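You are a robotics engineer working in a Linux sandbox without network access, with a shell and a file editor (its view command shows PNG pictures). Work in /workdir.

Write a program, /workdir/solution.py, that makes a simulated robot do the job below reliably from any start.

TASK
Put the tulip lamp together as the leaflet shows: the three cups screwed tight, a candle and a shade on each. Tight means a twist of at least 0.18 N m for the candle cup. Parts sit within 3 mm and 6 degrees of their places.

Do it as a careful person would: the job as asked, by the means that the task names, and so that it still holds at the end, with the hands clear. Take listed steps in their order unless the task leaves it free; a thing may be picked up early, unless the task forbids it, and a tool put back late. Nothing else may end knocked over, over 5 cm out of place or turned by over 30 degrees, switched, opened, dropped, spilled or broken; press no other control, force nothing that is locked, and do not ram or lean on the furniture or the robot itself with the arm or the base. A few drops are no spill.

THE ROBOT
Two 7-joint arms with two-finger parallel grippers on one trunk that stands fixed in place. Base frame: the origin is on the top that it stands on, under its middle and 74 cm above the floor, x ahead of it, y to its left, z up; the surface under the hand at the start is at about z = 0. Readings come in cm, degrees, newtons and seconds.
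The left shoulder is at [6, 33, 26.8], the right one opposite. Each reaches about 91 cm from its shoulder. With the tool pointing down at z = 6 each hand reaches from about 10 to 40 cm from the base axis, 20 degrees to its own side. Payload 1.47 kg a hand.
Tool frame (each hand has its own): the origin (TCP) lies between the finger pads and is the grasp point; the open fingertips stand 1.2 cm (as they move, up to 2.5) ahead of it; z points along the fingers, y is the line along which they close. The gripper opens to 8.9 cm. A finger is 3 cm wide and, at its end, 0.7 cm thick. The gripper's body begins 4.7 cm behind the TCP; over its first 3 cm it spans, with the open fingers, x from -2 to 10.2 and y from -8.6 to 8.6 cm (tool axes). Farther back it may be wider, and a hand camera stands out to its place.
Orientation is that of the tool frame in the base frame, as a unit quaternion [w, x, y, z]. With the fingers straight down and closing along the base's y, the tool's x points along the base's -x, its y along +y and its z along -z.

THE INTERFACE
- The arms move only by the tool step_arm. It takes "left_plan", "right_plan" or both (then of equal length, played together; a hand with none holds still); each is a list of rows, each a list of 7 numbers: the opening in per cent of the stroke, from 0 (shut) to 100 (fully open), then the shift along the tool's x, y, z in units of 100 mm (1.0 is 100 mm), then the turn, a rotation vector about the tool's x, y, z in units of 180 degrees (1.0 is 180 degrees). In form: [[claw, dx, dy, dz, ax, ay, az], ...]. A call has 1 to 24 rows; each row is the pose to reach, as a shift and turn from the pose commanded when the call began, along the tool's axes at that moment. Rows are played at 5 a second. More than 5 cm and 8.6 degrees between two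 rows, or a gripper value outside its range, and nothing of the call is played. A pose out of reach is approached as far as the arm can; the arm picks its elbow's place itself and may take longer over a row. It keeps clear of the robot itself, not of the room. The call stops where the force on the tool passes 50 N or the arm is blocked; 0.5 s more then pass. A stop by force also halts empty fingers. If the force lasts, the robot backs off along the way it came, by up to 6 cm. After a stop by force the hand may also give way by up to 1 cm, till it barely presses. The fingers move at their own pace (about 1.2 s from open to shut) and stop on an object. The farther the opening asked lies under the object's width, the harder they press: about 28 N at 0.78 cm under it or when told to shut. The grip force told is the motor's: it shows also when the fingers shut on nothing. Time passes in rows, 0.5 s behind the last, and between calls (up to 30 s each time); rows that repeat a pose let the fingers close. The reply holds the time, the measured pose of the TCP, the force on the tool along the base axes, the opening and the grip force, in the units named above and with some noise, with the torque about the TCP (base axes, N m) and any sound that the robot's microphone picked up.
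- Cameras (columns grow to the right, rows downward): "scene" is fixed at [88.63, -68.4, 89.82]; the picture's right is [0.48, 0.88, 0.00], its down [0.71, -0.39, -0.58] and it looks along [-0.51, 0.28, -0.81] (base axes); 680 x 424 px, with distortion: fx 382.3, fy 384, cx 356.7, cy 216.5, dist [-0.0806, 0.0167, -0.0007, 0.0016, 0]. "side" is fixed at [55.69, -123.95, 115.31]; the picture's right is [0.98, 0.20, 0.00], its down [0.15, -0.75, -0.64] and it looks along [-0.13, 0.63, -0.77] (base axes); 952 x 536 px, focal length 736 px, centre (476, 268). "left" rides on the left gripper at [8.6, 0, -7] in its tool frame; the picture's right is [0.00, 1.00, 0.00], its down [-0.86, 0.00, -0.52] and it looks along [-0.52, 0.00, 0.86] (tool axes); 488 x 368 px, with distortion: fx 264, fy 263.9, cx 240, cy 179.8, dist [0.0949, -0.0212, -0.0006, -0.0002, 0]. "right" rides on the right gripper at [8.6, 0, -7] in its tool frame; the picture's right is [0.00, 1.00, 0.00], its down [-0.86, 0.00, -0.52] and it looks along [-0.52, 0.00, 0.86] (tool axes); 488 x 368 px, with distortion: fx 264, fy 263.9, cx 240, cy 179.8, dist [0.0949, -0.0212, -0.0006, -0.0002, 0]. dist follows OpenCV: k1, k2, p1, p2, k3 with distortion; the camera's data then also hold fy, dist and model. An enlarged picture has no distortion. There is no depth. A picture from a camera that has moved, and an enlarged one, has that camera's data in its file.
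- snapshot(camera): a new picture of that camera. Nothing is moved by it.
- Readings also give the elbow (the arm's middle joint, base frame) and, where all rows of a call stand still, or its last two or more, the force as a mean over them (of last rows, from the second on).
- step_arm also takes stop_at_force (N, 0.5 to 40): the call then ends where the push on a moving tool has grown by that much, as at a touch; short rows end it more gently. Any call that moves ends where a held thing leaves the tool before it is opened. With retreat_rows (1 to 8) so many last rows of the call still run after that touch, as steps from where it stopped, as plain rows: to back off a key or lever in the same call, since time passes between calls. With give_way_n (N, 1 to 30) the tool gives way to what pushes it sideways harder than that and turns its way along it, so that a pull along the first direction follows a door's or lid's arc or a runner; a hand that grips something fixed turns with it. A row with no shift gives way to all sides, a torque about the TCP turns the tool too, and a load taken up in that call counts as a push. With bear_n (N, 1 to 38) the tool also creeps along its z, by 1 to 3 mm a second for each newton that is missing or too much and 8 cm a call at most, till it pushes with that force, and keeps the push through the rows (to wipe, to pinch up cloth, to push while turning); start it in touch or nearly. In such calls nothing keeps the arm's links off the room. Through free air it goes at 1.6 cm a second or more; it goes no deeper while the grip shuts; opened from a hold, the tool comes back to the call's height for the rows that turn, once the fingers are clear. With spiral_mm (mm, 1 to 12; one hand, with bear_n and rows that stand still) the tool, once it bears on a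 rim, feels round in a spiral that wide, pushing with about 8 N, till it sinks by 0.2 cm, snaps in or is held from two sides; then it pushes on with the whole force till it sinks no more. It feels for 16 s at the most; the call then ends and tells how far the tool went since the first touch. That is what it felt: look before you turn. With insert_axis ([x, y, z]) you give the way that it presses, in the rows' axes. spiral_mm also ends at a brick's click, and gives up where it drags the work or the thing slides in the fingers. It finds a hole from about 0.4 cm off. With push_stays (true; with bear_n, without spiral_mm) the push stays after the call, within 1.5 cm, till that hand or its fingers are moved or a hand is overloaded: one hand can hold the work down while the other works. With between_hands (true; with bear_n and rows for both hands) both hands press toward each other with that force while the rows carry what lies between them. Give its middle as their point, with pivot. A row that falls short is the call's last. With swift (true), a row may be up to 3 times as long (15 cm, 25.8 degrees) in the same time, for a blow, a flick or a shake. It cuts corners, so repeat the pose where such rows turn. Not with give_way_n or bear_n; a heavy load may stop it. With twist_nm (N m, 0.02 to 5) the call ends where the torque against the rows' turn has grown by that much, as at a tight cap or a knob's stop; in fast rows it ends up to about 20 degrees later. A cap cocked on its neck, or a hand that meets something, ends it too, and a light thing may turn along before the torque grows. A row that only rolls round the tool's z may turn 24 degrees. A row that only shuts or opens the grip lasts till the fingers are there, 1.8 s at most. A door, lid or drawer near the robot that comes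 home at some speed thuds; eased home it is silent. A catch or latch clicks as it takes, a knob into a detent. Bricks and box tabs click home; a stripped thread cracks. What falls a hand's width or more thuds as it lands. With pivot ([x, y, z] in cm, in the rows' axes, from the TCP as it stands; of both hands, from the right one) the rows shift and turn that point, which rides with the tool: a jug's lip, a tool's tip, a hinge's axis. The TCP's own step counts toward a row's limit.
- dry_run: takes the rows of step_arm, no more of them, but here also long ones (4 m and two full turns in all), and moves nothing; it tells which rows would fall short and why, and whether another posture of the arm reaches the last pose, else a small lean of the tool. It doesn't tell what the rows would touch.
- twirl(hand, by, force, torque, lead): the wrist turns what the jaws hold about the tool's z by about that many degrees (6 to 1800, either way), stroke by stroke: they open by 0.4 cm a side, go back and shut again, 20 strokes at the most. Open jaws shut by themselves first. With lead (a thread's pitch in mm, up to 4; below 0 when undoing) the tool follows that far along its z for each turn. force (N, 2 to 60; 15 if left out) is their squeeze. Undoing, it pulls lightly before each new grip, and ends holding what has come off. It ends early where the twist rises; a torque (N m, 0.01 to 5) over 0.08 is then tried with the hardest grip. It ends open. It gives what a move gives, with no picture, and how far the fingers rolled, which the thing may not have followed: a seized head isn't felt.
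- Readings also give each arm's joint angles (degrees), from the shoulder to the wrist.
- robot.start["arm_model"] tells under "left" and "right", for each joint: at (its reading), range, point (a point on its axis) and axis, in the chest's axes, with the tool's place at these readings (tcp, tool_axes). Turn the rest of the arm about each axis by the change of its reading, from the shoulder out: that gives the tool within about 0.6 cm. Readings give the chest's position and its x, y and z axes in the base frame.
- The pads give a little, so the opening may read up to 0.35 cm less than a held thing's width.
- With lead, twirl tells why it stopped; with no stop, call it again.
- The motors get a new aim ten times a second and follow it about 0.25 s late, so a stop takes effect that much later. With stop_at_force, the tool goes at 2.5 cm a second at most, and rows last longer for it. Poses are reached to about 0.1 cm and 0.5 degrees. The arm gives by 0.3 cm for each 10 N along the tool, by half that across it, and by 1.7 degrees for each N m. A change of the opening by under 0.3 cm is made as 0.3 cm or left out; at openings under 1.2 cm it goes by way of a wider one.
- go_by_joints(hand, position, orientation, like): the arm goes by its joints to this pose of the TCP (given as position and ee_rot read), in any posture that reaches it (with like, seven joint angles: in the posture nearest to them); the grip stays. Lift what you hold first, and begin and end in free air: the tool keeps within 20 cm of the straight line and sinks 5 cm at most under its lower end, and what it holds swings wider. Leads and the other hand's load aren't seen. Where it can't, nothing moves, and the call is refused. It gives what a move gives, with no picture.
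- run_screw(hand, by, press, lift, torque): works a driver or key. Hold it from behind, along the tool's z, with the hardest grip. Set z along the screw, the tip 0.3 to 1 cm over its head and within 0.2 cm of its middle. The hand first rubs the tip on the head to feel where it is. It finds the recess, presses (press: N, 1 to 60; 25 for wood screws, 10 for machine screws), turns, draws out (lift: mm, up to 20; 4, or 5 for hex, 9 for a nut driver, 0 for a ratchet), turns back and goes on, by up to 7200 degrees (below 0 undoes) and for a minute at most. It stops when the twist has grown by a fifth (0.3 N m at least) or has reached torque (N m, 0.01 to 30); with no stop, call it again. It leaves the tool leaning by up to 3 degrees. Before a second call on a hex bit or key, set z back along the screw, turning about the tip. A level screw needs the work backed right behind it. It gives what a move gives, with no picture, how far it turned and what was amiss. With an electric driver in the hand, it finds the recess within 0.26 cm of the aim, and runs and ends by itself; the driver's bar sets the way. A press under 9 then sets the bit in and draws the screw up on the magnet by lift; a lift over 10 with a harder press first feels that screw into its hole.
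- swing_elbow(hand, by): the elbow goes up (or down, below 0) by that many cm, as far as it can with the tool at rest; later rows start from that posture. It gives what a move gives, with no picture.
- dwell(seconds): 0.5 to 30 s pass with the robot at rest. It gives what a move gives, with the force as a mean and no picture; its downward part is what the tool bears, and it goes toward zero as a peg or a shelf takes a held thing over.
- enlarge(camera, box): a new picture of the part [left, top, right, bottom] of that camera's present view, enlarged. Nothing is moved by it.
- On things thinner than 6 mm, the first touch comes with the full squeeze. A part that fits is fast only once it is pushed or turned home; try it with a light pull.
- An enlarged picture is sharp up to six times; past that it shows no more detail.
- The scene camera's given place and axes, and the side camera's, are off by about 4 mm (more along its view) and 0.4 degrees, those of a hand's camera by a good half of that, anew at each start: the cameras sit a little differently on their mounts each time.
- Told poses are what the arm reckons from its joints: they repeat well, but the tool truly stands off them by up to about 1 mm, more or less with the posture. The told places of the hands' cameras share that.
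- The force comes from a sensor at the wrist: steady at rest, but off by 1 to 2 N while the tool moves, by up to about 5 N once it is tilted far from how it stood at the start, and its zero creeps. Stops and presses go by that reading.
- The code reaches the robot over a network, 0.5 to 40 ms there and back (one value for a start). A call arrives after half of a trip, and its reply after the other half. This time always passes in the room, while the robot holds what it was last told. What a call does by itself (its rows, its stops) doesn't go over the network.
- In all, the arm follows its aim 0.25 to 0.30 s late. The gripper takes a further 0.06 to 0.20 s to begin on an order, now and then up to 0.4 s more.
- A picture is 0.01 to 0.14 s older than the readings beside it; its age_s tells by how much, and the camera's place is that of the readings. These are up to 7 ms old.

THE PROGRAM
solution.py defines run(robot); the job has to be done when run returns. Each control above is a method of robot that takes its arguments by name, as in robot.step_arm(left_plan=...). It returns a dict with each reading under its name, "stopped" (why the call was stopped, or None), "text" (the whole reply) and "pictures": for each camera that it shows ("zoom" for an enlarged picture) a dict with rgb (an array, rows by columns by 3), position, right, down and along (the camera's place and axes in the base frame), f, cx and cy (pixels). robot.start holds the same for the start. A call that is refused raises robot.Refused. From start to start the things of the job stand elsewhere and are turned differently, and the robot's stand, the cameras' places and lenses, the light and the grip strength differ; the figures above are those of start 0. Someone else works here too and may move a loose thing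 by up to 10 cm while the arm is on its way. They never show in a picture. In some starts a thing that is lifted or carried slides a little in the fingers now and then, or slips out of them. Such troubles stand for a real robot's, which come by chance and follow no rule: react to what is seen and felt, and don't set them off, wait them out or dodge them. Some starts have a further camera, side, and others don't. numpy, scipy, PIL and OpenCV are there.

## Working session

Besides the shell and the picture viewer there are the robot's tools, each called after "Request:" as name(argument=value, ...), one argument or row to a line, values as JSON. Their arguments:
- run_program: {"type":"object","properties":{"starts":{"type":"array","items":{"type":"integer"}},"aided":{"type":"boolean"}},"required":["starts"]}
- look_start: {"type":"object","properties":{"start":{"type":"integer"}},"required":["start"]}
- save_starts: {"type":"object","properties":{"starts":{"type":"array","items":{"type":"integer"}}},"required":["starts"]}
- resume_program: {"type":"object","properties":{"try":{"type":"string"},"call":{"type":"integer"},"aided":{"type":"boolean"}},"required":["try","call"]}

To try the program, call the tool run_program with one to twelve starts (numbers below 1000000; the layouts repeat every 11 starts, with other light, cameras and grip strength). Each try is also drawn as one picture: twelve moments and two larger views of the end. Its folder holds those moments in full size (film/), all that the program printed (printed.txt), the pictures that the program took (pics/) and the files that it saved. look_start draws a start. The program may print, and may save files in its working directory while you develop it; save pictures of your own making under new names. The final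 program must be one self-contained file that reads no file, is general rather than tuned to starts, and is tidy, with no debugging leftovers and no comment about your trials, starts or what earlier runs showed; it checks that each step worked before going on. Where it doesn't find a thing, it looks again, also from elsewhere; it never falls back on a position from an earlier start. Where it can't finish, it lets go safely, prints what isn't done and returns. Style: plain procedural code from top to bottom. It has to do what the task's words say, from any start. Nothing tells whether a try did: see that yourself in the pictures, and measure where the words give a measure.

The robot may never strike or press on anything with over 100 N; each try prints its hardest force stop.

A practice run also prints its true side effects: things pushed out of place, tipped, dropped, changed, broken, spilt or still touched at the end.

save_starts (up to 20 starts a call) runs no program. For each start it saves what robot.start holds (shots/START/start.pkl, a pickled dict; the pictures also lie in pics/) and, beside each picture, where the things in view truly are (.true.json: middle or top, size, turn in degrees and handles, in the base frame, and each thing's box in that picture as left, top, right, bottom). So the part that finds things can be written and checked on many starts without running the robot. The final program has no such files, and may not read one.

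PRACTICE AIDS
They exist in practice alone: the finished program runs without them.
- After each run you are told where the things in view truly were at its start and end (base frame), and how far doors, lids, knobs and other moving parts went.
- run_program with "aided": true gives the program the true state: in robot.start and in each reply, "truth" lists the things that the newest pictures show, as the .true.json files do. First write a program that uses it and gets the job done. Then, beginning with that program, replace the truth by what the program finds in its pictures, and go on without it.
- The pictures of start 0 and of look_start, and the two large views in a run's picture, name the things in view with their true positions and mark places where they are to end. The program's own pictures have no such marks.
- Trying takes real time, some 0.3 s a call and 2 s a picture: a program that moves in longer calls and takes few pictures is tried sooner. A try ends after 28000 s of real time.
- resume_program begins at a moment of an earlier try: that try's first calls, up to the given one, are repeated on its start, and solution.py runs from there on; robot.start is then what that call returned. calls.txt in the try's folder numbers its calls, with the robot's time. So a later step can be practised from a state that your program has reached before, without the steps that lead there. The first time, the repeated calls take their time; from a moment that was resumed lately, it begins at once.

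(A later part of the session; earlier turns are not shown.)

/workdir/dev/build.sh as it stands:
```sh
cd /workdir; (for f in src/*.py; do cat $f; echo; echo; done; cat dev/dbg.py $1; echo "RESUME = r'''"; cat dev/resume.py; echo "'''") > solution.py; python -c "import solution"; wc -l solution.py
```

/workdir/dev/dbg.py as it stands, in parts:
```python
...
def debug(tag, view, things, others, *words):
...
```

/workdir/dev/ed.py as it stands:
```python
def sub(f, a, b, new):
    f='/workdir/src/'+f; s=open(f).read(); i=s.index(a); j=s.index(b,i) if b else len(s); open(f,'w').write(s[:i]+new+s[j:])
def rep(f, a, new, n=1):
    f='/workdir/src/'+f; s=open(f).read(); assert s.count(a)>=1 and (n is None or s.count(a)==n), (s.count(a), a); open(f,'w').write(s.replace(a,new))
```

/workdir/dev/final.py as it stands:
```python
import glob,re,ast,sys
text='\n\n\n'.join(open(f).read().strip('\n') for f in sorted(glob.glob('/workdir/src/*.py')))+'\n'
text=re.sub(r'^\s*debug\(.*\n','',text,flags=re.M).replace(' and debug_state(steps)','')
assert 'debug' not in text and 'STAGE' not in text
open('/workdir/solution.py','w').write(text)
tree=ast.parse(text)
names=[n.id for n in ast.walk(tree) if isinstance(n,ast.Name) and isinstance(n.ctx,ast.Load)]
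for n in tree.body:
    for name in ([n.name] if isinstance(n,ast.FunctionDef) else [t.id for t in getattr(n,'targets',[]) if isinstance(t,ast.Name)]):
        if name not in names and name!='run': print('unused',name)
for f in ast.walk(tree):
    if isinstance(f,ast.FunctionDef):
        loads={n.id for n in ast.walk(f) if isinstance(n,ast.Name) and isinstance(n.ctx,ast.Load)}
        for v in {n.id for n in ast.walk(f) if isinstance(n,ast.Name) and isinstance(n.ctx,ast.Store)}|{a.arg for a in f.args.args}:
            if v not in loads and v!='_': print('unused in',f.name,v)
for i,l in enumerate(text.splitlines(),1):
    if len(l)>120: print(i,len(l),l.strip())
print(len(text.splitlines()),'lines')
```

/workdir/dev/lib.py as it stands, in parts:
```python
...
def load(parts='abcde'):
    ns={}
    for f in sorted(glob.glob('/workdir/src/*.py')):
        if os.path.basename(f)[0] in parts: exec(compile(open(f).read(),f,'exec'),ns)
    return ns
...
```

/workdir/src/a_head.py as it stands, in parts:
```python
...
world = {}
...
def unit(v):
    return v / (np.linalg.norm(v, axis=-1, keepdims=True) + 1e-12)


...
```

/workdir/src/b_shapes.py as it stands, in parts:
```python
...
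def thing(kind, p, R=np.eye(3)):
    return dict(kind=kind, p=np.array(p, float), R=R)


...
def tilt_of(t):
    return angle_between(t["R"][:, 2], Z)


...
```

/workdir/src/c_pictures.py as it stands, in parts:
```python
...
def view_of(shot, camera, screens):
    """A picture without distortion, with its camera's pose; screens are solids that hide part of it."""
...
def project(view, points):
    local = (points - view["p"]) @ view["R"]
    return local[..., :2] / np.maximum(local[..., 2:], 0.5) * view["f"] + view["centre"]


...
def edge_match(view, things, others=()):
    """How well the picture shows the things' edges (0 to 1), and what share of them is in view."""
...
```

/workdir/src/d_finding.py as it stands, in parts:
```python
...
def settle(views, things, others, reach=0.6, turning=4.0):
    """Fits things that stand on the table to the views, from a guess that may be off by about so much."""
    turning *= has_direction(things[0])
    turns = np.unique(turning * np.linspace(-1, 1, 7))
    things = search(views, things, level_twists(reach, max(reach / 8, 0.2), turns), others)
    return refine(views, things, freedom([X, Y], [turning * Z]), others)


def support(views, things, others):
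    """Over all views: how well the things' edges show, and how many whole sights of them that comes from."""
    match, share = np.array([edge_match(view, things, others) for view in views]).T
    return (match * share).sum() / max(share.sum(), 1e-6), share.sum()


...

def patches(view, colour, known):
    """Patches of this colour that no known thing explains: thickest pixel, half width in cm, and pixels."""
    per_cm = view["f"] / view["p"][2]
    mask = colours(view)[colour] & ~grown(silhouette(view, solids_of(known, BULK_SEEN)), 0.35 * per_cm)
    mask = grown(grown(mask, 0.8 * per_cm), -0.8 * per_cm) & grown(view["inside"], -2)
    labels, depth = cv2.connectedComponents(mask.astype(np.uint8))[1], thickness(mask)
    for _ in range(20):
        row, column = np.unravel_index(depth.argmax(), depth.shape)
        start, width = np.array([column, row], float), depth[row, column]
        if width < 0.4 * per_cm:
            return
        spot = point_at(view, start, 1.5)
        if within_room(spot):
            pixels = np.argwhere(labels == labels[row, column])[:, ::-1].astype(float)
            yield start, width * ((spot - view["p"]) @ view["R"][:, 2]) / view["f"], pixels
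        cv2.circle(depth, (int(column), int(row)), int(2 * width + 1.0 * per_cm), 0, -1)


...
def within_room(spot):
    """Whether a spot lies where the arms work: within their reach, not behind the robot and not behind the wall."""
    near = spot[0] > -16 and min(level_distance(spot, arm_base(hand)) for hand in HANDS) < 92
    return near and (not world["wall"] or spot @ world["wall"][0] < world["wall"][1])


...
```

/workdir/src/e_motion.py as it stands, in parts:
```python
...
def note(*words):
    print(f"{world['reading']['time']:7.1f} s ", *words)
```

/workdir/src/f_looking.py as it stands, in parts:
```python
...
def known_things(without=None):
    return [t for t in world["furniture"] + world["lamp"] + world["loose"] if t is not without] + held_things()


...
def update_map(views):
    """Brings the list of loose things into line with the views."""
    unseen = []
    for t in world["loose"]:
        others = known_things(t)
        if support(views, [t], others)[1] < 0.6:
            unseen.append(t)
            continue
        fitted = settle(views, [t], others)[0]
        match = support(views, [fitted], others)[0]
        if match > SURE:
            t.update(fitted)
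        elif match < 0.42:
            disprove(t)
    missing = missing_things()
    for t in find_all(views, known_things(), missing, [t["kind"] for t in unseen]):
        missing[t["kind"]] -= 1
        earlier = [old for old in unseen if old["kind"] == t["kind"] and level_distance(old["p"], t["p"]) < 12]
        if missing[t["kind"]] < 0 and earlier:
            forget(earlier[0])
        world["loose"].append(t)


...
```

```bash
cd /workdir && cat > dev/watch_map.py <<'E'
_update_map = update_map
def update_map(views):
    before = list(world["loose"])
    _update_map(views)
    for t in world["loose"]:
        if not any(t is b for b in before):
            v = max(views, key=lambda v: np.prod(edge_match(v, [t], known_things(t))))
            note("  NEW", t["kind"], t["p"].round(1), "match", round(t["match"], 2), "tilt", round(tilt_of(t)), "views", len(views), "sights", round(support(views, [t], known_things(t))[1], 2), "dist", round(np.linalg.norm(v["p"] - t["p"])), "px/cm", round(v["f"] / np.linalg.norm(v["p"] - t["p"]), 1))
            if len(before) or t["match"] < 0.72:
                debug("new", v, [t], known_things(t))
    for t in before:
        if not any(t is b for b in world["loose"]):
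            note("  GONE", t["kind"], t["p"].round(1))
def debug_state(steps):
    return len(steps) > 9
E
sh dev/build.sh dev/watch_map.py
```

```text
2009 solution.py
```

Request:
run_program(
  starts=[128,113],
)

```text
start 128: the program ran to its end; ended at 356 s after 289 calls; force stops 0; side effects: none; picture: runs/027_start128/film.png
truly, at the start (base frame, cm): red stem middle [62.8, -43.8, 2.6], turned 125.0 degrees; brass collar middle [19.7, 5.8, 0.6], turned 130.0 degrees; brass branch middle [43.5, -19.7, 1.7], turned -32.0 degrees; drip dish middle [25.8, -20.9, 0.6], turned 77.0 degrees; white candle middle [16.3, -23.8, 1.0], turned -57.0 degrees; tulip shade middle [30.9, -41.0, 4.3], turned -117.0 degrees; drip dish middle [13.5, -0.8, 0.6], turned 137.0 degrees; white candle middle [49.2, -54.3, 3.5], turned -3.0 degrees; tulip shade middle [58.3, -32.4, 4.3], turned -61.0 degrees; drip dish middle [18.3, -34.2, 0.6], turned 128.0 degrees; white candle middle [51.0, -39.0, 3.5], turned -110.0 degrees; tulip shade middle [53.9, -63.8, 4.3], turned -107.0 degrees; candle cup middle [33.7, -3.1, 1.8], turned 96.0 degrees; candle cup middle [11.6, 15.3, 1.8], turned -114.0 degrees; candle cup middle [27.2, 4.5, 1.8], turned 75.0 degrees; lamp leaflet middle [53.4, -0.6, 13.3], turned -43.0 degrees
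truly, at the end (base frame, cm): red stem middle [35.6, -28.1, 4.6], turned 93.0 degrees; brass collar middle [35.6, -28.1, 7.8], turned 62.0 degrees; brass branch middle [35.6, -28.1, 10.1], turned -43.0 degrees; drip dish middle [41.9, -33.8, 10.0], turned -135.0 degrees; white candle middle [16.3, -23.8, 1.0], turned -57.0 degrees; tulip shade middle [30.9, -41.0, 4.3], turned -117.0 degrees; drip dish middle [35.6, -28.1, 12.4], turned 137.0 degrees; white candle middle [49.2, -54.3, 3.5], turned -3.0 degrees; tulip shade middle [58.3, -32.4, 4.3], turned -61.0 degrees; drip dish middle [29.2, -22.3, 10.0], turned -91.0 degrees; white candle middle [51.0, -39.0, 3.5], turned -110.0 degrees; tulip shade middle [53.9, -63.8, 4.3], turned -107.0 degrees; candle cup middle [33.7, -3.1, 1.8], turned 96.0 degrees; candle cup middle [11.6, 15.3, 1.8], turned -114.0 degrees; candle cup middle [27.2, 4.5, 1.8], turned 75.0 degrees; lamp foot middle [35.6, -28.1, 6.7], turned -45.0 degrees
Not done: cup on post 0, cup on post -1, cup on post 1, candle on post 0, candle on post -1, candle on post 1, shade on post -1, shade on post 1, shade on post 0

start 113: the program ran to its end; ended at 383 s after 316 calls; force stops 0; side effects: none; picture: runs/027_start113/film.png
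truly, at the start (base frame, cm): red stem middle [73.0, -15.5, 2.6], turned 120.0 degrees; brass collar middle [19.5, -33.7, 0.6], turned 139.0 degrees; brass branch middle [37.9, 3.1, 1.7], turned -1.0 degrees; drip dish middle [33.8, -24.3, 0.6], turned 11.0 degrees; white candle middle [49.5, -21.0, 3.5], turned -125.0 degrees; tulip shade middle [56.2, 1.8, 4.3], turned -172.0 degrees; drip dish middle [10.0, -11.3, 0.6], turned 89.0 degrees; white candle middle [69.4, -1.6, 3.5], turned -56.0 degrees; tulip shade middle [69.4, 6.3, 4.3], turned -37.0 degrees; drip dish middle [18.5, -15.5, 0.6], turned -77.0 degrees; white candle middle [43.4, -22.8, 3.5], turned -90.0 degrees; tulip shade middle [84.2, -9.0, 4.3], turned -169.0 degrees; candle cup middle [26.2, -7.8, 1.8], turned 27.0 degrees; candle cup middle [19.0, 0.3, 1.8], turned 98.0 degrees; candle cup middle [20.2, 13.8, 1.8], turned 127.0 degrees; lamp foot middle [40.0, -9.7, 6.7], turned 0.0 degrees
truly, at the end (base frame, cm): red stem middle [40.0, -9.7, 4.6], turned 105.0 degrees; brass collar middle [40.1, -9.7, 7.8], turned 110.0 degrees; brass branch middle [40.0, -9.7, 10.1], turned -1.0 degrees; drip dish middle [40.1, -9.7, 12.4], turned -38.0 degrees; white candle middle [49.5, -21.0, 3.5], turned -125.0 degrees; tulip shade middle [56.2, 1.8, 4.3], turned -172.0 degrees; drip dish middle [31.5, -9.5, 10.0], turned 142.0 degrees; white candle middle [69.4, -1.6, 3.5], turned -56.0 degrees; tulip shade middle [69.4, 6.3, 4.3], turned -37.0 degrees; drip dish middle [48.6, -9.9, 10.0], turned 137.0 degrees; white candle middle [43.4, -22.8, 3.5], turned -90.0 degrees; tulip shade middle [84.2, -9.0, 4.3], turned -169.0 degrees; candle cup middle [26.2, -7.8, 1.8], turned 27.0 degrees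; candle cup middle [19.0, 0.3, 1.8], turned 98.0 degrees; candle cup middle [20.2, 13.8, 1.8], turned 127.0 degrees
Not done: cup on post 0, cup on post -1, cup on post 1, candle on post 0, candle on post -1, candle on post 1, shade on post -1, shade on post 1, shade on post 0
```

```bash
cd /workdir && python dev/final.py && for s in 128 113; do echo == $s; grep -E "NEW|GONE|there is no|fetching|moving" runs/027_start$s/log.txt | cut -c1-140; done
```

```text
1935 lines
== 128
   58.2    NEW shade [ 53.9 -63.9   0. ] match 0.94 tilt 0 views 8 sights 2.0 dist 46 px/cm 11.3
   58.2    NEW shade [ 58.2 -32.4   0. ] match 0.93 tilt 0 views 8 sights 3.96 dist 51 px/cm 10.1
   58.2    NEW shade [ 30.9 -41.    0. ] match 0.88 tilt 0 views 8 sights 3.71 dist 45 px/cm 11.5
   58.2    NEW stem [ 62.7 -43.9   0. ] match 0.82 tilt 0 views 8 sights 3.54 dist 49 px/cm 10.4
   58.2    NEW block [ 46.3 -44.3   0. ] match 0.75 tilt 0 views 8 sights 4.42 dist 49 px/cm 10.4
   58.2    NEW branch [ 43.4 -19.7   0. ] match 0.76 tilt 0 views 8 sights 5.91 dist 47 px/cm 10.9
   58.2    NEW cup [33.7 -3.1  0. ] match 0.84 tilt 0 views 8 sights 5.31 dist 48 px/cm 10.7
   58.2    NEW collar [19.6  5.8  0. ] match 0.89 tilt 0 views 8 sights 5.28 dist 46 px/cm 11.2
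   58.2    NEW cup [27.2  4.5  0. ] match 0.84 tilt 0 views 8 sights 4.43 dist 46 px/cm 11.1
   58.2    NEW cup [11.5 15.4  0. ] match 0.84 tilt 0 views 8 sights 1.96 dist 46 px/cm 11.1
   58.2    NEW dish [13.4 -0.8  0. ] match 0.84 tilt 0 views 8 sights 3.37 dist 48 px/cm 10.7
   58.2    NEW dish [ 25.8 -20.9   0. ] match 0.87 tilt 0 views 8 sights 5.75 dist 52 px/cm 9.8
   58.2    NEW dish [ 18.2 -34.2   0. ] match 0.87 tilt 0 views 8 sights 4.25 dist 52 px/cm 10.0
   58.2    NEW candle [ 49.2 -54.4   0. ] match 0.76 tilt 0 views 8 sights 2.68 dist 46 px/cm 11.1
   58.2    NEW candle [ 50.9 -39.    0. ] match 0.75 tilt 0 views 8 sights 3.7 dist 54 px/cm 9.4
   58.2    NEW candle [ 18.7 -22.2   1. ] match 0.89 tilt 90 views 8 sights 5.41 dist 46 px/cm 11.2
   58.2  fetching the stem at [ 62.7 -43.9]
  123.2  fetching the collar at [19.6  5.8]
  158.6  fetching the branch at [ 43.4 -19.7]
  185.9  moving the dish at [13.  -0.4]
  214.3  fetching the dish at [20.  -8.7]
  239.3  moving the dish at [ 25.8 -21. ]
  268.7  fetching the dish at [ 22.5 -10.3]
  294.7  moving the dish at [ 18.3 -34. ]
  326.0  fetching the dish at [ 22.5 -10.3]
== 113
   75.4    NEW shade [69.5  6.4  0. ] match 0.9 tilt 0 views 11 sights 2.64 dist 76 px/cm 6.8
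   75.4    NEW shade [56.3  1.8  0. ] match 0.9 tilt 0 views 11 sights 4.18 dist 58 px/cm 8.8
   75.4    NEW shade [84.3 -8.9  0. ] match 0.92 tilt 0 views 11 sights 1.72 dist 54 px/cm 9.5
   75.4    NEW stem [ 73.1 -15.4   0. ] match 0.83 tilt 0 views 11 sights 4.24 dist 49 px/cm 10.4
   75.4    NEW block [ 59.6 -13.5   0. ] match 0.91 tilt 0 views 11 sights 6.28 dist 66 px/cm 7.8
   75.4    NEW branch [37.9  3.1  0. ] match 0.76 tilt 0 views 11 sights 5.81 dist 47 px/cm 10.9
   75.4    NEW cup [19.   0.3  0. ] match 0.87 tilt 0 views 11 sights 5.0 dist 47 px/cm 11.0
   75.4    NEW cup [26.2 -7.9  0. ] match 0.85 tilt 0 views 11 sights 7.6 dist 43 px/cm 11.8
   75.4    NEW collar [ 19.5 -33.7   0. ] match 0.92 tilt 0 views 11 sights 6.24 dist 52 px/cm 9.9
   75.4    NEW cup [20.3 13.9  0. ] match 0.83 tilt 0 views 11 sights 4.2 dist 45 px/cm 11.5
   75.4    NEW dish [ 33.9 -24.3   0. ] match 0.84 tilt 0 views 11 sights 7.86 dist 49 px/cm 10.5
   75.4    NEW dish [ 10.1 -11.2   0. ] match 0.84 tilt 0 views 11 sights 6.15 dist 52 px/cm 9.8
   75.4    NEW dish [ 18.5 -15.5   0. ] match 0.82 tilt 0 views 11 sights 7.95 dist 47 px/cm 10.8
   75.4    NEW candle [69.4 -1.6  0. ] match 0.79 tilt 0 views 11 sights 3.68 dist 63 px/cm 8.1
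   75.4    NEW candle [ 49.5 -21.1   0. ] match 0.77 tilt 0 views 11 sights 8.4 dist 51 px/cm 10.1
   75.4    NEW candle [ 43.5 -22.8   0. ] match 0.8 tilt 0 views 11 sights 8.03 dist 46 px/cm 11.1
   75.4  fetching the stem at [ 73.1 -15.4]
  142.9  moving the collar at [ 19.4 -33.7]
  172.2  fetching the collar at [17.5 -7.5]
  202.4  fetching the branch at [37.9  3.1]
  232.2  fetching the dish at [ 33.9 -24.3]
  261.1  moving the dish at [ 18.5 -16.1]
  289.9  fetching the dish at [30.   8.7]
  322.9  moving the dish at [ 10.  -11.7]
  350.7  fetching the dish at [30.   8.6]
```

```bash
cd /workdir && cat dev/lib.py | head -20; cat > dev/t_phantom.py <<'E'
from lib import *
import glob, json
from PIL import Image
tiles=[]
for run,spot,tmax in (('026_start128',(-11.2,-30.3),246),('025_start113',(-28,11.3),281)):
    world['mount']={}
    for f in sorted(glob.glob(f'/workdir/runs/{run}/pics/*zoom*.json')):
        j=json.load(open(f)); im=np.array(Image.open(f[:-5]+'.png').convert('RGB'))
        shot=dict(j,rgb=im)
        if 'f' not in shot: print(j); break
        v=view_of(shot,'x',[])
        t=thing('dish',[*spot,0])
        if (t['p']-v['p'])@v['R'][:,2]<5: continue
        u=project(v,t['p'])
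        if (u<0).any() or (u>im.shape[1::-1]).any(): continue
        t=settle([v],[t],[],1.0)[0]
        m,s=edge_match(v,[t])
        print(run,f.split('/')[-1],j.get('time_s'),u.round(),round(m,2),round(s,2),round(v['f']/np.linalg.norm(v['p']-t['p']),1))
        if m>0.55:
            im=im.copy()
            cv2.circle(im,tuple(int(x) for x in u),40,(0,255,0),1)
            tiles.append(cv2.resize(im,(600,452)))
if tiles: Image.fromarray(np.hstack(tiles[:3])).save('/workdir/m1.png')
E
cd dev && python t_phantom.py
```

```text
import sys,json,glob,os,pickle,time
import numpy as np, cv2
def load(parts='abcde'):
    ns={}
    for f in sorted(glob.glob('/workdir/src/*.py')):
        if os.path.basename(f)[0] in parts: exec(compile(open(f).read(),f,'exec'),ns)
    return ns
NS=load('abcdefgh'); globals().update({k:v for k,v in NS.items() if not k.startswith('__')})
world.update(mount={},fixtures=[thing('trunk',[0,0,0]),thing('column',[6,33,0]),thing('column',[6,-33,0])],furniture=[],lamp=[],loose=[],held=None,wall=None,phantoms=[])
RM=np.array([[0,1,0],[-0.855,0,-0.518],[-0.518,0,0.855]]).T
def shot_of(f):
    c=json.load(open(f[:-4]+'.json')); c['rgb']=cv2.imread(f)[:,:,::-1].copy(); return c
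def tool_of(c):
    R=np.column_stack([c['right'],c['down'],c['along']])@RM.T
    return np.array(c['position'])-R@[8.6,0,-7],R
def survey_views(run):
    fs=sorted(glob.glob(f'{run}/pics/*_zoom.png')); out=[]
    for i in range(0,len(fs),4):
        s=stitched([shot_of(f) for f in fs[i:i+4]])
        if out and np.allclose(s['position'],out[-1]['told'][0],atol=.1): continue
026_start128 017_zoom.json None [420. 173.] 0.08 1.0 7.9
026_start128 018_zoom.json None [ 11. 173.] 0.07 0.67 7.9
026_start128 021_zoom.json None [298. 100.] 0.08 1.0 8.0
026_start128 028_zoom.json None [446. 301.] 0.04 1.0 7.6
026_start128 029_zoom.json None [ 37. 301.] 0.02 1.0 7.7
026_start128 041_zoom.json None [315. 247.] 0.19 1.0 8.2
026_start128 047_zoom.json None [267. 169.] 0.24 1.0 9.5
026_start128 119_zoom.json None [453. 323.] 0.03 1.0 4.6
026_start128 147_zoom.json None [457. 324.] 0.03 1.0 4.8
026_start128 164_zoom.json None [446. 316.] 0.03 1.0 4.6
026_start128 173_zoom.json None [453. 324.] 0.03 1.0 4.7
026_start128 174_zoom.json None [453. 324.] 0.04 1.0 4.8
026_start128 180_zoom.json None [316. 322.] 0.71 1.0 5.5
026_start128 191_zoom.json None [ 72. 368.] -0.02 0.15 9.2
026_start128 192_zoom.json None [139. 326.] 0.06 1.0 5.3
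026_start128 220_zoom.json None [458. 327.] 0.11 1.0 4.7
026_start128 230_zoom.json None [238. 153.] 0.2 1.0 15.3
026_start128 250_zoom.json None [392. 235.] 0.12 1.0 5.8
026_start128 283_zoom.json None [ 46. 350.] 0.08 1.0 4.3
026_start128 289_zoom.json None [459. 213.] 0.05 0.64 6.8
026_start128 304_zoom.json None [392. 235.] 0.1 1.0 5.6
026_start128 363_zoom.json None [305. 350.] 0.09 1.0 4.5
026_start128 420_zoom.json None [309. 347.] 0.11 1.0 5.0
026_start128 422_zoom.json None [319. 344.] 0.07 1.0 5.7
026_start128 444_zoom.json None [422. 285.] 0.07 1.0 4.4
026_start128 466_zoom.json None [422. 322.] 0.0 1.0 4.1
026_start128 472_zoom.json None [178. 233.] 0.13 1.0 6.4
026_start128 473_zoom.json None [118. 360.] 0.36 0.52 13.8
026_start128 477_zoom.json None [179. 251.] 0.02 1.0 6.4
026_start128 481_zoom.json None [132. 286.] 0.05 1.0 10.9
026_start128 509_zoom.json None [138. 363.] 0.52 0.33 5.2
026_start128 546_zoom.json None [445. 293.] 0.12 1.0 4.7
026_start128 555_zoom.json None [410. 311.] 0.41 1.0 4.1
026_start128 596_zoom.json None [456. 248.] 0.07 1.0 5.0
026_start128 605_zoom.json None [420. 275.] 0.08 1.0 4.3
025_start113 010_zoom.json None [192. 274.] 0.14 1.0 6.3
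025_start113 014_zoom.json None [112. 275.] 0.12 1.0 5.8
025_start113 017_zoom.json None [117. 222.] 0.49 1.0 4.8
025_start113 148_zoom.json None [ 47. 280.] 0.61 1.0 3.6
025_start113 264_zoom.json None [240. 163.] 0.17 1.0 14.6
025_start113 287_zoom.json None [ 72. 343.] 0.07 1.0 4.2
025_start113 352_zoom.json None [ 74. 342.] 0.06 1.0 4.1
025_start113 516_zoom.json None [141. 370.] 0.06 0.49 3.3
025_start113 677_zoom.json None [131. 363.] 0.43 0.57 3.7
025_start113 686_zoom.json None [142. 371.] 0.03 0.43 3.2
```

View /workdir/m1.png

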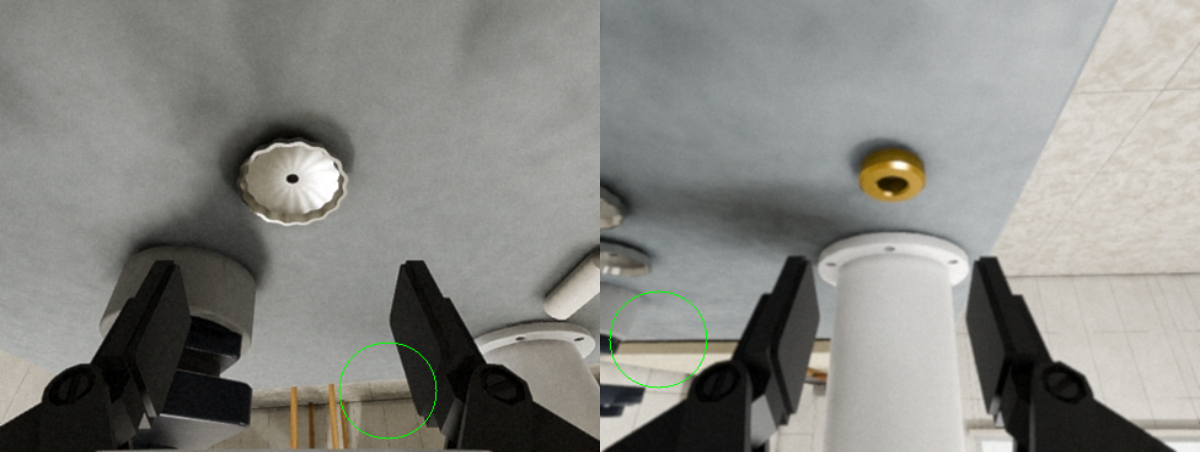

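```bash
cd /workdir/dev && python - <<'E'
from ed import *
rep('d_finding.py','''def patches(view, colour, known):''','''def looks_down_on(view, spot):
    """Whether the view is steep enough at this spot; seen at a flat angle, any shape shrinks to a few lines."""
    return unit(view["p"] - spot)[2] > 0.4


def patches(view, colour, known):''')
rep('d_finding.py','''        if within_room(spot):''','''        if within_room(spot) and looks_down_on(view, spot):''')
rep('f_looking.py','''        others = known_things(t)
        if support(views, [t], others)[1] < 0.6:
            unseen.append(t)
            continue
        fitted = settle(views, [t], others)[0]
        match = support(views, [fitted], others)[0]''','''        others, steep = known_things(t), [view for view in views if looks_down_on(view, t["p"])]
        if not steep or support(steep, [t], others)[1] < 0.6:
            unseen.append(t)
            continue
        fitted = settle(steep, [t], others)[0]
        match = support(steep, [fitted], others)[0]''')
E
cd /workdir && python dev/final.py && grep -h -B1 -A3 "there is no" runs/026_*/printed.txt | head -40; python - <<'E'
import json,numpy as np
for f,s in (('026_start128/pics/180',(-11.2,-30.3,1.5)),('025_start113/pics/148',(-28,11.3,1.5))):
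    p=np.array(json.load(open('/workdir/runs/'+f+'_zoom.json'))['position']); d=p-s; print(p, d[2]/np.linalg.norm(d))
E
```

```text
1940 lines
  238.0 s  fetching the dish at [76.8 36.4]
  244.9 s  there is no dish at [76.8 36.4]
  244.9 s  moving the dish at [78.4 37.5]
  271.0 s  fetching the dish at [57.7 38.5]
  296.4 s  the dish is on post -1
--
  231.1 s  moving the dish at [-11.2 -30.3]
  245.0 s  there is no dish at [-11.8 -30.2]
  245.0 s  moving the dish at [ 25.9 -20.9]
  279.5 s  fetching the dish at [ 22.5 -10.3]
  309.1 s  the dish is on post -1
--
  121.1 s  fetching the collar at [41.7 54.1]
  129.8 s  there is no collar at [41.7 54. ]
  129.8 s  could not take the collar: it is not between the fingers
  137.5 s  fetching the collar at [46.4 50.3]
  170.4 s  the collar is on post 0
[23.32  5.39 13.95] 0.24321189424947032
[ 33.74 -34.37  11.  ] 0.12276907998274114
```

Request:
run_program(
  starts=[132,133,134,135,136,137,138,139,140,141,142,143],
)

```text
start 132: the program ran to its end; ended at 1006 s after 626 calls; force stops 0; side effects: none; picture: runs/028_start132/film.png
truly, at the start (base frame, cm): red stem middle [79.9, -43.1, 2.6], turned -57.0 degrees; brass collar middle [13.9, -28.2, 0.6], turned 6.0 degrees; brass branch middle [44.7, -21.7, 1.7], turned -52.0 degrees; drip dish middle [28.2, -48.0, 0.6], turned 164.0 degrees; white candle middle [29.4, -16.7, 3.5], turned 156.0 degrees; tulip shade middle [70.6, -41.3, 4.3], turned -55.0 degrees; drip dish middle [24.3, -12.4, 0.6], turned 72.0 degrees; white candle middle [51.0, -18.7, 3.5], turned 18.0 degrees; tulip shade middle [54.0, -34.0, 4.3], turned -51.0 degrees; drip dish middle [6.5, -13.6, 0.6], turned 19.0 degrees; white candle middle [59.2, -27.4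, 3.5], turned 82.0 degrees; tulip shade middle [63.2, -54.0, 4.3], turned 163.0 degrees; candle cup middle [23.8, -34.3, 1.8], turned 100.0 degrees; candle cup middle [27.9, -1.9, 1.8], turned 90.0 degrees; candle cup middle [13.4, 4.0, 1.8], turned -90.0 degrees; lamp leaflet middle [62.4, -9.3, 13.3], turned -50.0 degrees
truly, at the end (base frame, cm): red stem middle [35.5, -28.0, 4.6], turned -127.0 degrees; brass collar middle [35.5, -28.0, 7.8], turned -73.0 degrees; brass branch middle [35.4, -28.0, 10.1], turned 132.0 degrees; drip dish middle [35.5, -28.0, 12.4], turned 153.0 degrees; white candle middle [29.8, -21.7, 15.1], turned -122.0 degrees; tulip shade middle [29.8, -21.7, 16.4], turned 89.0 degrees; drip dish middle [41.1, -34.4, 10.0], turned 30.0 degrees; white candle middle [35.4, -28.0, 17.5], turned -34.0 degrees; tulip shade middle [41.1, -34.3, 16.4], turned -97.0 degrees; drip dish middle [29.8, -21.7, 10.0], turned 78.0 degrees; white candle middle [41.1, -34.4, 15.1], turned -47.0 degrees; tulip shade middle [35.5, -27.9, 18.8], turned 135.0 degrees; candle cup middle [29.8, -21.7, 11.6], turned -125.0 degrees; candle cup middle [35.4, -28.0, 14.0], turned -56.0 degrees; candle cup middle [41.1, -34.4, 11.6], turned 142.0 degrees; lamp foot middle [35.4, -28.0, 6.7], turned -48.0 degrees
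   57.4 s  moving the stem at [ 79.7 -43.1]
  113.5 s  fetching the stem at [36.6  9.1]
  148.8 s  the stem is on post 0
  148.8 s  moving the collar at [ 13.9 -28.1]
  182.8 s  fetching the collar at [25.5 10.9]
  211.5 s  the collar is on post 0
  211.5 s  moving the branch at [ 44.3 -21.2]
  239.2 s  fetching the branch at [32.1 12. ]
  271.1 s  the branch is on post 0
  271.1 s  fetching the dish at [ 28.2 -47.9]
  281.4 s  there is no dish at [ 28.2 -47.9]
  281.4 s  could not take the dish: it is not between the fingers
  288.7 s  fetching the dish at [ 32.7 -52.9]
  316.7 s  the dish is on post 0
  316.7 s  fetching the dish at [ 24.2 -12.3]
  330.1 s  the dish has slipped out
  336.6 s  fetching the dish at [ 24.3 -12.4]
  364.3 s  the dish is on post -1
  364.3 s  moving the dish at [  6.1 -14.1]
  391.9 s  fetching the dish at [17.5 -7.4]
  416.8 s  the dish is on post 1
  416.8 s  fetching the cup at [28.  -1.9]
  535.1 s  the cup is tight
  537.5 s  the cup is on post 0
  537.5 s  fetching the cup at [13.3  4. ]
  656.1 s  the cup is tight
  658.5 s  the cup is on post -1
  658.5 s  moving the cup at [ 24.1 -34.4]
  685.2 s  fetching the cup at [20.  -8.7]
  784.0 s  the cup is tight
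  786.3 s  the cup is on post 1
  786.3 s  fetching the candle at [ 51.  -18.7]
  813.8 s  the candle is on post 0
  813.8 s  fetching the candle at [ 59.2 -27.4]
  843.4 s  the candle is on post -1
  843.4 s  moving the candle at [ 29.7 -16.3]
  870.4 s  fetching the candle at [30.1 -6.3]
  897.5 s  the candle is on post 1
  897.5 s  fetching the shade at [ 54.1 -34. ]
  932.8 s  the shade is on post -1
  932.8 s  fetching the shade at [ 70.7 -41.3]
  965.7 s  the shade is on post 1
  965.7 s  fetching the shade at [ 63.1 -54. ]
 1003.7 s  the shade is on post 0
The lamp is together.

start 133: the program ran to its end; ended at 900 s after 541 calls; force stops 0; side effects: none; picture: runs/028_start133/film.png
truly, at the start (base frame, cm): red stem middle [48.2, -32.8, 2.6], turned -112.0 degrees; brass collar middle [9.7, -13.3, 0.6], turned -51.0 degrees; brass branch middle [48.3, -19.8, 1.7], turned -60.0 degrees; drip dish middle [26.4, -17.3, 0.6], turned 165.0 degrees; white candle middle [28.7, -43.8, 3.5], turned -103.0 degrees; tulip shade middle [55.6, -39.3, 4.3], turned 84.0 degrees; drip dish middle [21.4, -2.4, 0.6], turned -9.0 degrees; white candle middle [67.6, -22.8, 3.5], turned 160.0 degrees; tulip shade middle [67.4, -43.8, 4.3], turned 75.0 degrees; drip dish middle [13.3, -6.9, 0.6], turned -35.0 degrees; white candle middle [65.9, -59.0, 3.5], turned -49.0 degrees; tulip shade middle [43.0, -56.3, 4.3], turned 152.0 degrees; candle cup middle [2.6, -19.0, 1.8], turned 90.0 degrees; candle cup middle [9.4, 4.0, 1.8], turned -33.0 degrees; candle cup middle [32.0, -5.5, 1.8], turned 78.0 degrees; lamp leaflet middle [54.2, -0.5, 13.3], turned -51.0 degrees
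truly, at the end (base frame, cm): red stem middle [35.4, -28.0, 4.6], turned -154.0 degrees; brass collar middle [35.5, -28.0, 7.8], turned -158.0 degrees; brass branch middle [35.5, -28.0, 10.1], turned -43.0 degrees; drip dish middle [29.2, -22.2, 10.0], turned -141.0 degrees; white candle middle [41.7, -33.7, 15.1], turned -121.0 degrees; tulip shade middle [29.3, -22.2, 16.4], turned -131.0 degrees; drip dish middle [35.5, -28.0, 12.4], turned -115.0 degrees; white candle middle [29.3, -22.2, 15.1], turned -27.0 degrees; tulip shade middle [41.8, -33.7, 16.4], turned 42.0 degrees; drip dish middle [41.8, -33.8, 10.0], turned -167.0 degrees; white candle middle [35.5, -28.0, 17.5], turned -69.0 degrees; tulip shade middle [35.6, -27.9, 18.8], turned 142.0 degrees; candle cup middle [41.7, -33.8, 11.6], turned -119.0 degrees; candle cup middle [29.2, -22.2, 11.6], turned 34.0 degrees; candle cup middle [35.5, -28.0, 14.0], turned -40.0 degrees; lamp foot middle [35.5, -28.0, 6.7], turned -45.0 degrees
   56.9 s  fetching the stem at [ 48.2 -32.8]
  113.7 s  the stem is on post 0
  113.7 s  moving the collar at [  9.5 -13.8]
  140.3 s  fetching the collar at [20.8 12.7]
  170.4 s  the collar is on post 0
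  170.4 s  fetching the branch at [ 48.4 -19.8]
  200.8 s  the branch is on post 0
  200.8 s  fetching the dish at [21.3 -2.3]
  226.4 s  the dish is on post 0
  226.4 s  fetching the dish at [13.4 -6.9]
  255.3 s  the dish is on post -1
  255.3 s  moving the dish at [ 26.5 -18.1]
  281.6 s  fetching the dish at [20.  -8.8]
  307.4 s  the dish is on post 1
  307.4 s  fetching the cup at [32.  -5.6]
  421.5 s  the cup is tight
  423.8 s  the cup is on post 0
  423.8 s  moving the cup at [  1.9 -18.6]
  458.3 s  fetching the cup at [20.1 -8.7]
  574.3 s  the cup is tight
  576.7 s  the cup is on post -1
  576.7 s  moving the cup at [9.9 4.7]
  607.6 s  fetching the cup at [19.6  8.9]
  705.8 s  the cup is tight
  708.1 s  the cup is on post 1
  708.1 s  fetching the candle at [ 66. -59.]
  736.9 s  the candle is on post 0
  736.9 s  fetching the candle at [ 28.8 -43.9]
  765.9 s  the candle is on post -1
  765.9 s  fetching the candle at [ 67.6 -22.8]
  798.0 s  the candle is on post 1
  798.0 s  fetching the shade at [ 67.4 -43.8]
  830.3 s  the shade is on post -1
  830.3 s  fetching the shade at [ 55.6 -39.3]
  863.4 s  the shade is on post 1
  863.4 s  fetching the shade at [ 43.1 -56.4]
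  897.9 s  the shade is on post 0
The lamp is together.

start 134: the program ran to its end; ended at 914 s after 533 calls; force stops 0; side effects: none; picture: runs/028_start134/film.png
truly, at the start (base frame, cm): red stem middle [5.0, 18.5, 2.6], turned 170.0 degrees; brass collar middle [55.3, 36.6, 0.6], turned 115.0 degrees; brass branch middle [36.6, 48.7, 1.7], turned 146.0 degrees; drip dish middle [45.6, 57.3, 0.6], turned -132.0 degrees; white candle middle [39.3, 19.4, 3.5], turned -31.0 degrees; tulip shade middle [26.6, 10.8, 4.3], turned -47.0 degrees; drip dish middle [19.4, 34.6, 0.6], turned 170.0 degrees; white candle middle [35.3, 13.5, 3.5], turned -133.0 degrees; tulip shade middle [18.5, 3.9, 4.3], turned 90.0 degrees; drip dish middle [78.1, 37.3, 0.6], turned 102.0 degrees; white candle middle [7.5, 8.3, 3.5], turned -108.0 degrees; tulip shade middle [31.8, -0.1, 4.3], turned 74.0 degrees; candle cup middle [46.8, 18.6, 1.8], turned 44.0 degrees; candle cup middle [62.9, 54.8, 1.8], turned 15.0 degrees; candle cup middle [44.6, 36.3, 1.8], turned 67.0 degrees; lamp leaflet middle [63.4, 10.9, 13.3], turned -128.0 degrees
truly, at the end (base frame, cm): red stem middle [35.5, 28.2, 4.6], turned 7.0 degrees; brass collar middle [35.5, 28.2, 7.8], turned 152.0 degrees; brass branch middle [35.5, 28.2, 10.1], turned -137.0 degrees; drip dish middle [35.6, 28.2, 12.4], turned -121.0 degrees; white candle middle [35.5, 28.1, 17.5], turned 35.0 degrees; tulip shade middle [41.8, 34.0, 16.4], turned 74.0 degrees; drip dish middle [41.8, 33.9, 10.0], turned -173.0 degrees; white candle middle [29.4, 22.4, 15.1], turned 123.0 degrees; tulip shade middle [35.5, 28.1, 18.8], turned -165.0 degrees; drip dish middle [29.3, 22.4, 10.0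], turned -65.0 degrees; white candle middle [41.8, 33.9, 15.1], turned -9.0 degrees; tulip shade middle [29.3, 22.4, 16.4], turned -11.0 degrees; candle cup middle [29.3, 22.4, 11.6], turned -87.0 degrees; candle cup middle [35.5, 28.1, 14.0], turned -7.0 degrees; candle cup middle [41.8, 33.9, 11.6], turned 93.0 degrees; lamp foot middle [35.5, 28.1, 6.7], turned -135.0 degrees
   55.9 s  moving the stem at [ 4.3 18.1]
  113.8 s  fetching the stem at [19.6 -8.9]
  149.5 s  the stem is on post 0
  149.5 s  fetching the collar at [55.3 36.6]
  178.8 s  the collar is on post 0
  178.8 s  fetching the branch at [36.6 48.7]
  212.2 s  the branch is on post 0
  212.2 s  fetching the dish at [45.7 57.3]
  236.8 s  the dish is on post 0
  236.8 s  moving the dish at [78.4 37.4]
  266.8 s  fetching the dish at [61.8 38.8]
  292.6 s  the dish is on post -1
  292.6 s  moving the dish at [19.2 34.5]
  323.1 s  fetching the dish at [33.7 49. ]
  348.0 s  the dish is on post 1
  348.0 s  fetching the cup at [62.9 54.7]
  448.8 s  the cup is tight
  451.2 s  the cup is on post 0
  451.2 s  fetching the cup at [46.8 18.5]
  571.4 s  the cup is tight
  573.8 s  the cup is on post -1
  573.8 s  moving the cup at [45.4 36.4]
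  605.7 s  fetching the cup at [53. 43.]
  706.7 s  the cup is tight
  709.3 s  the cup is on post 1
  709.3 s  fetching the candle at [39.2 19.5]
  739.2 s  the candle is on post 0
  739.2 s  fetching the candle at [35.2 13.5]
  772.7 s  the candle is on post -1
  772.7 s  fetching the candle at [7.4 8.3]
  805.8 s  the candle is on post 1
  805.8 s  fetching the shade at [31.8 -0.1]
  840.8 s  the shade is on post -1
  840.8 s  fetching the shade at [26.6 10.9]
  875.5 s  the shade is on post 1
  875.5 s  fetching the shade at [18.5  3.8]
  911.2 s  the shade is on post 0
The lamp is together.

start 135: the program ran to its end; ended at 978 s after 601 calls; force stops 0; side effects: none; picture: runs/028_start135/film.png
truly, at the start (base frame, cm): red stem middle [73.0, -15.5, 2.6], turned 120.0 degrees; brass collar middle [19.5, -33.7, 0.6], turned 139.0 degrees; brass branch middle [37.9, 3.1, 1.7], turned -1.0 degrees; drip dish middle [33.8, -24.3, 0.6], turned 11.0 degrees; white candle middle [49.5, -21.0, 3.5], turned -125.0 degrees; tulip shade middle [56.2, 1.8, 4.3], turned -172.0 degrees; drip dish middle [10.0, -11.3, 0.6], turned 89.0 degrees; white candle middle [69.4, -1.6, 3.5], turned -56.0 degrees; tulip shade middle [69.4, 6.3, 4.3], turned -37.0 degrees; drip dish middle [18.5, -15.5, 0.6], turned -77.0 degrees; white candle middle [43.4, -22.8, 3.5], turned -90.0 degrees; tulip shade middle [84.2, -9.0, 4.3], turned -169.0 degrees; candle cup middle [26.2, -7.8, 1.8], turned 27.0 degrees; candle cup middle [19.0, 0.3, 1.8], turned 98.0 degrees; candle cup middle [20.2, 13.8, 1.8], turned 127.0 degrees; lamp foot middle [40.0, -9.7, 6.7], turned 0.0 degrees
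truly, at the end (base frame, cm): red stem middle [40.0, -9.8, 4.6], turned 105.0 degrees; brass collar middle [40.0, -9.7, 7.8], turned 109.0 degrees; brass branch middle [40.0, -9.7, 10.1], turned -2.0 degrees; drip dish middle [40.0, -9.8, 12.4], turned -39.0 degrees; white candle middle [48.4, -10.1, 15.1], turned -157.0 degrees; tulip shade middle [48.4, -10.1, 16.4], turned 151.0 degrees; drip dish middle [31.5, -9.4, 10.0], turned -156.0 degrees; white candle middle [31.5, -9.4, 15.1], turned 66.0 degrees; tulip shade middle [31.6, -9.4, 16.4], turned 109.0 degrees; drip dish middle [48.4, -10.1, 10.0], turned -164.0 degrees; white candle middle [40.0, -9.7, 17.5], turned -108.0 degrees; tulip shade middle [40.0, -9.7, 18.8], turned 141.0 degrees; candle cup middle [31.5, -9.4, 11.6], turned 54.0 degrees; candle cup middle [48.5, -10.1, 11.6], turned 12.0 degrees; candle cup middle [40.0, -9.7, 14.0], turned 4.0 degrees
   75.1 s  fetching the stem at [ 73.  -15.4]
  141.2 s  the stem is on post 0
  141.2 s  moving the collar at [ 19.4 -33.7]
  169.2 s  fetching the collar at [17.4 -7.4]
  196.5 s  the collar is on post 0
  196.5 s  fetching the branch at [37.9  3.1]
  226.6 s  the branch is on post 0
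  226.6 s  fetching the dish at [ 33.9 -24.2]
  254.1 s  the dish is on post 0
  254.1 s  moving the dish at [ 18.4 -16.1]
  280.9 s  fetching the dish at [28.   5.1]
  304.0 s  the dish is not seated: it stands 0.85 cm high
  315.3 s  the dish is on post -1
  315.3 s  moving the dish at [  9.8 -11.7]
  344.1 s  fetching the dish at [28.   5.2]
  370.0 s  the dish is on post 1
  370.0 s  fetching the cup at [20.2 13.8]
  488.2 s  the cup is tight
  490.5 s  the cup is on post 0
  490.5 s  fetching the cup at [19.   0.3]
  608.7 s  the cup is tight
  611.0 s  the cup is on post -1
  611.0 s  moving the cup at [25.9 -7.6]
  639.1 s  fetching the cup at [20.6 -0.1]
  736.9 s  the cup is tight
  739.2 s  the cup is on post 1
  739.2 s  fetching the candle at [ 43.4 -22.8]
  766.0 s  the candle is on post 0
  766.0 s  fetching the candle at [ 49.4 -21. ]
  793.2 s  the candle is on post -1
  793.2 s  fetching the candle at [69.3 -1.5]
  821.1 s  the candle is on post 1
  821.1 s  fetching the shade at [56.1  1.8]
  852.6 s  the shade is on post -1
  852.6 s  moving the shade at [69.2  6.2]
  882.1 s  fetching the shade at [25.6 10.9]
  912.5 s  the shade is on post 1
  912.5 s  moving the shade at [83.7 -9. ]
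  944.5 s  fetching the shade at [25.6 10.9]
  976.3 s  the shade is on post 0
The lamp is together.

start 136: the program ran to its end; ended at 919 s after 547 calls; force stops 0; side effects: none; picture: runs/028_start136/film.png
truly, at the start (base frame, cm): red stem middle [11.3, -1.9, 2.6], turned 119.0 degrees; brass collar middle [67.0, 43.9, 0.6], turned 123.0 degrees; brass branch middle [41.3, 14.1, 1.7], turned -127.0 degrees; drip dish middle [31.8, 48.4, 0.6], turned -117.0 degrees; white candle middle [14.2, -8.5, 3.5], turned -114.0 degrees; tulip shade middle [27.4, 0.2, 4.3], turned -41.0 degrees; drip dish middle [53.1, 25.3, 0.6], turned 105.0 degrees; white candle middle [30.6, -16.2, 3.5], turned 146.0 degrees; tulip shade middle [-4.3, 20.6, 4.3], turned -155.0 degrees; drip dish middle [22.3, 32.9, 0.6], turned -153.0 degrees; white candle middle [37.2, 30.4, 3.5], turned -134.0 degrees; tulip shade middle [3.5, -9.9, 4.3], turned -119.0 degrees; candle cup middle [45.7, 34.5, 1.8], turned 178.0 degrees; candle cup middle [17.5, 26.6, 1.8], turned -50.0 degrees; candle cup middle [58.9, 50.7, 1.8], turned -159.0 degrees; lamp leaflet middle [51.8, -1.1, 13.3], turned -138.0 degrees
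truly, at the end (base frame, cm): red stem middle [28.4, 21.0, 4.6], turned 168.0 degrees; brass collar middle [28.5, 21.1, 7.8], turned 156.0 degrees; brass branch middle [28.4, 21.1, 10.1], turned -137.0 degrees; drip dish middle [22.1, 15.3, 10.0], turned 80.0 degrees; white candle middle [28.4, 21.0, 17.5], turned 8.0 degrees; tulip shade middle [22.3, 15.3, 16.4], turned -121.0 degrees; drip dish middle [28.4, 21.1, 12.4], turned 157.0 degrees; white candle middle [22.2, 15.3, 15.1], turned 132.0 degrees; tulip shade middle [28.5, 21.0, 18.8], turned 17.0 degrees; drip dish middle [34.7, 26.9, 10.0], turned -154.0 degrees; white candle middle [34.6, 26.9, 15.1], turned -130.0 degrees; tulip shade middle [34.6, 27.0, 16.4], turned -28.0 degrees; candle cup middle [22.2, 15.3, 11.6], turned 13.0 degrees; candle cup middle [34.6, 26.9, 11.6], turned 39.0 degrees; candle cup middle [28.4, 21.0, 14.0], turned -164.0 degrees; lamp foot middle [28.4, 21.0, 6.7], turned -136.0 degrees
   57.0 s  fetching the stem at [11.3 -1.9]
  113.0 s  the stem is on post 0
  113.0 s  fetching the collar at [67.  43.8]
  148.0 s  the collar is on post 0
  148.0 s  fetching the branch at [41.2 14.1]
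  176.2 s  the branch is on post 0
  176.2 s  fetching the dish at [53.1 25.2]
  201.5 s  the dish is on post 0
  201.5 s  fetching the dish at [31.6 48.4]
  232.0 s  the dish is on post -1
  232.0 s  moving the dish at [22.1 32.7]
  260.0 s  fetching the dish at [32.6 41.7]
  284.2 s  the dish is on post 1
  284.2 s  fetching the cup at [58.8 50.6]
  385.7 s  the cup is tight
  388.1 s  the cup is on post 0
  388.1 s  fetching the cup at [45.6 34.6]
  504.3 s  the cup is tight
  506.7 s  the cup is on post -1
  506.7 s  moving the cup at [18.  27.2]
  534.4 s  fetching the cup at [32.6 41.7]
  635.1 s  the cup is tight
  637.5 s  the cup is on post 1
  637.5 s  fetching the candle at [14.2 -8.5]
  666.3 s  the candle is on post 0
  666.3 s  fetching the candle at [ 30.5 -16.2]
  699.2 s  the candle is on post -1
  699.2 s  moving the candle at [37.8 30.8]
  729.3 s  fetching the candle at [41.2 40.5]
  755.1 s  the candle is on post 1
  755.1 s  fetching the shade at [27.3  0.2]
  788.8 s  the shade is on post -1
  788.8 s  moving the shade at [  3.5 -10.1]
  816.9 s  fetching the shade at [18.3 -5. ]
  849.8 s  the shade is on post 1
  849.8 s  moving the shade at [-4.6 20.4]
  884.3 s  fetching the shade at [20.6  0.1]
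  916.7 s  the shade is on post 0
The lamp is together.

start 137: the program ran to its end; ended at 918 s after 537 calls; force stops 0; side effects: none; picture: runs/028_start137/film.png
truly, at the start (base frame, cm): red stem middle [49.0, -64.4, 2.6], turned 95.0 degrees; brass collar middle [38.1, -8.8, 0.6], turned 81.0 degrees; brass branch middle [57.1, -30.1, 1.7], turned -38.0 degrees; drip dish middle [45.3, -16.1, 0.6], turned 32.0 degrees; white candle middle [44.2, -57.3, 3.5], turned -5.0 degrees; tulip shade middle [53.2, -39.0, 4.3], turned 16.0 degrees; drip dish middle [25.5, -35.4, 0.6], turned -166.0 degrees; white candle middle [59.2, -63.4, 3.5], turned 2.0 degrees; tulip shade middle [31.2, -43.6, 4.3], turned -170.0 degrees; drip dish middle [19.1, 2.9, 0.6], turned -105.0 degrees; white candle middle [66.6, -60.3, 3.5], turned -53.0 degrees; tulip shade middle [72.6, -49.0, 4.3], turned 105.0 degrees; candle cup middle [13.2, -6.9, 1.8], turned 149.0 degrees; candle cup middle [30.6, -12.8, 1.8], turned -177.0 degrees; candle cup middle [24.2, -20.1, 1.8], turned -70.0 degrees; lamp leaflet middle [53.5, 0.0, 13.3], turned -52.0 degrees
truly, at the end (base frame, cm): red stem middle [35.5, -27.9, 4.6], turned 92.0 degrees; brass collar middle [35.5, -27.9, 7.8], turned 32.0 degrees; brass branch middle [35.5, -27.9, 10.1], turned -44.0 degrees; drip dish middle [35.5, -27.9, 12.4], turned -5.0 degrees; white candle middle [29.4, -22.1, 15.1], turned 168.0 degrees; tulip shade middle [29.4, -22.1, 16.4], turned 160.0 degrees; drip dish middle [41.7, -33.8, 10.0], turned 157.0 degrees; white candle middle [35.5, -27.9, 17.5], turned -12.0 degrees; tulip shade middle [35.5, -27.9, 18.8], turned 169.0 degrees; drip dish middle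 [29.3, -22.0, 10.0], turned -45.0 degrees; white candle middle [41.7, -33.7, 15.1], turned -72.0 degrees; tulip shade middle [41.7, -33.8, 16.4], turned 75.0 degrees; candle cup middle [41.7, -33.8, 11.6], turned -2.0 degrees; candle cup middle [35.5, -27.9, 14.0], turned 72.0 degrees; candle cup middle [29.4, -22.0, 11.6], turned -61.0 degrees; lamp foot middle [35.5, -27.9, 6.7], turned -44.0 degrees
   57.6 s  fetching the stem at [ 49.1 -64.4]
  117.9 s  the stem is on post 0
  117.9 s  fetching the collar at [38.1 -8.8]
  148.0 s  the collar is on post 0
  148.0 s  fetching the branch at [ 57.1 -30.1]
  177.8 s  the branch is on post 0
  177.8 s  fetching the dish at [19.1  3. ]
  188.7 s  there is no dish at [19.   2.9]
  188.7 s  could not take the dish: it is not between the fingers
  196.3 s  fetching the dish at [ 45.4 -16.1]
  222.8 s  the dish is on post 0
  222.8 s  moving the dish at [ 24.9 -35.1]
  251.1 s  fetching the dish at [24.  -1.8]
  278.7 s  the dish is on post -1
  278.7 s  moving the dish at [11.3  3.6]
  310.0 s  fetching the dish at [19.6  8.9]
  334.4 s  the dish is on post 1
  334.4 s  fetching the cup at [ 30.6 -12.8]
  453.2 s  the cup is tight
  455.6 s  the cup is on post 0
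  455.6 s  fetching the cup at [13.1 -6.9]
  574.9 s  the cup is tight
  577.2 s  the cup is on post -1
  577.2 s  moving the cup at [ 24.  -19.7]
  605.0 s  fetching the cup at [ 22.5 -10.3]
  705.9 s  the cup is tight
  708.3 s  the cup is on post 1
  708.3 s  fetching the candle at [ 59.2 -63.3]
  740.7 s  the candle is on post 0
  740.7 s  fetching the candle at [ 66.7 -60.2]
  773.0 s  the candle is on post -1
  773.0 s  fetching the candle at [ 44.2 -57.3]
  806.8 s  the candle is on post 1
  806.8 s  fetching the shade at [ 72.7 -49. ]
  842.7 s  the shade is on post -1
  842.7 s  fetching the shade at [ 53.  -38.9]
  879.1 s  the shade is on post 1
  879.1 s  fetching the shade at [ 31.1 -43.6]
  915.6 s  the shade is on post 0
The lamp is together.

start 138: the program ran to its end; ended at 878 s after 513 calls; force stops 0; side effects: none; picture: runs/028_start138/film.png
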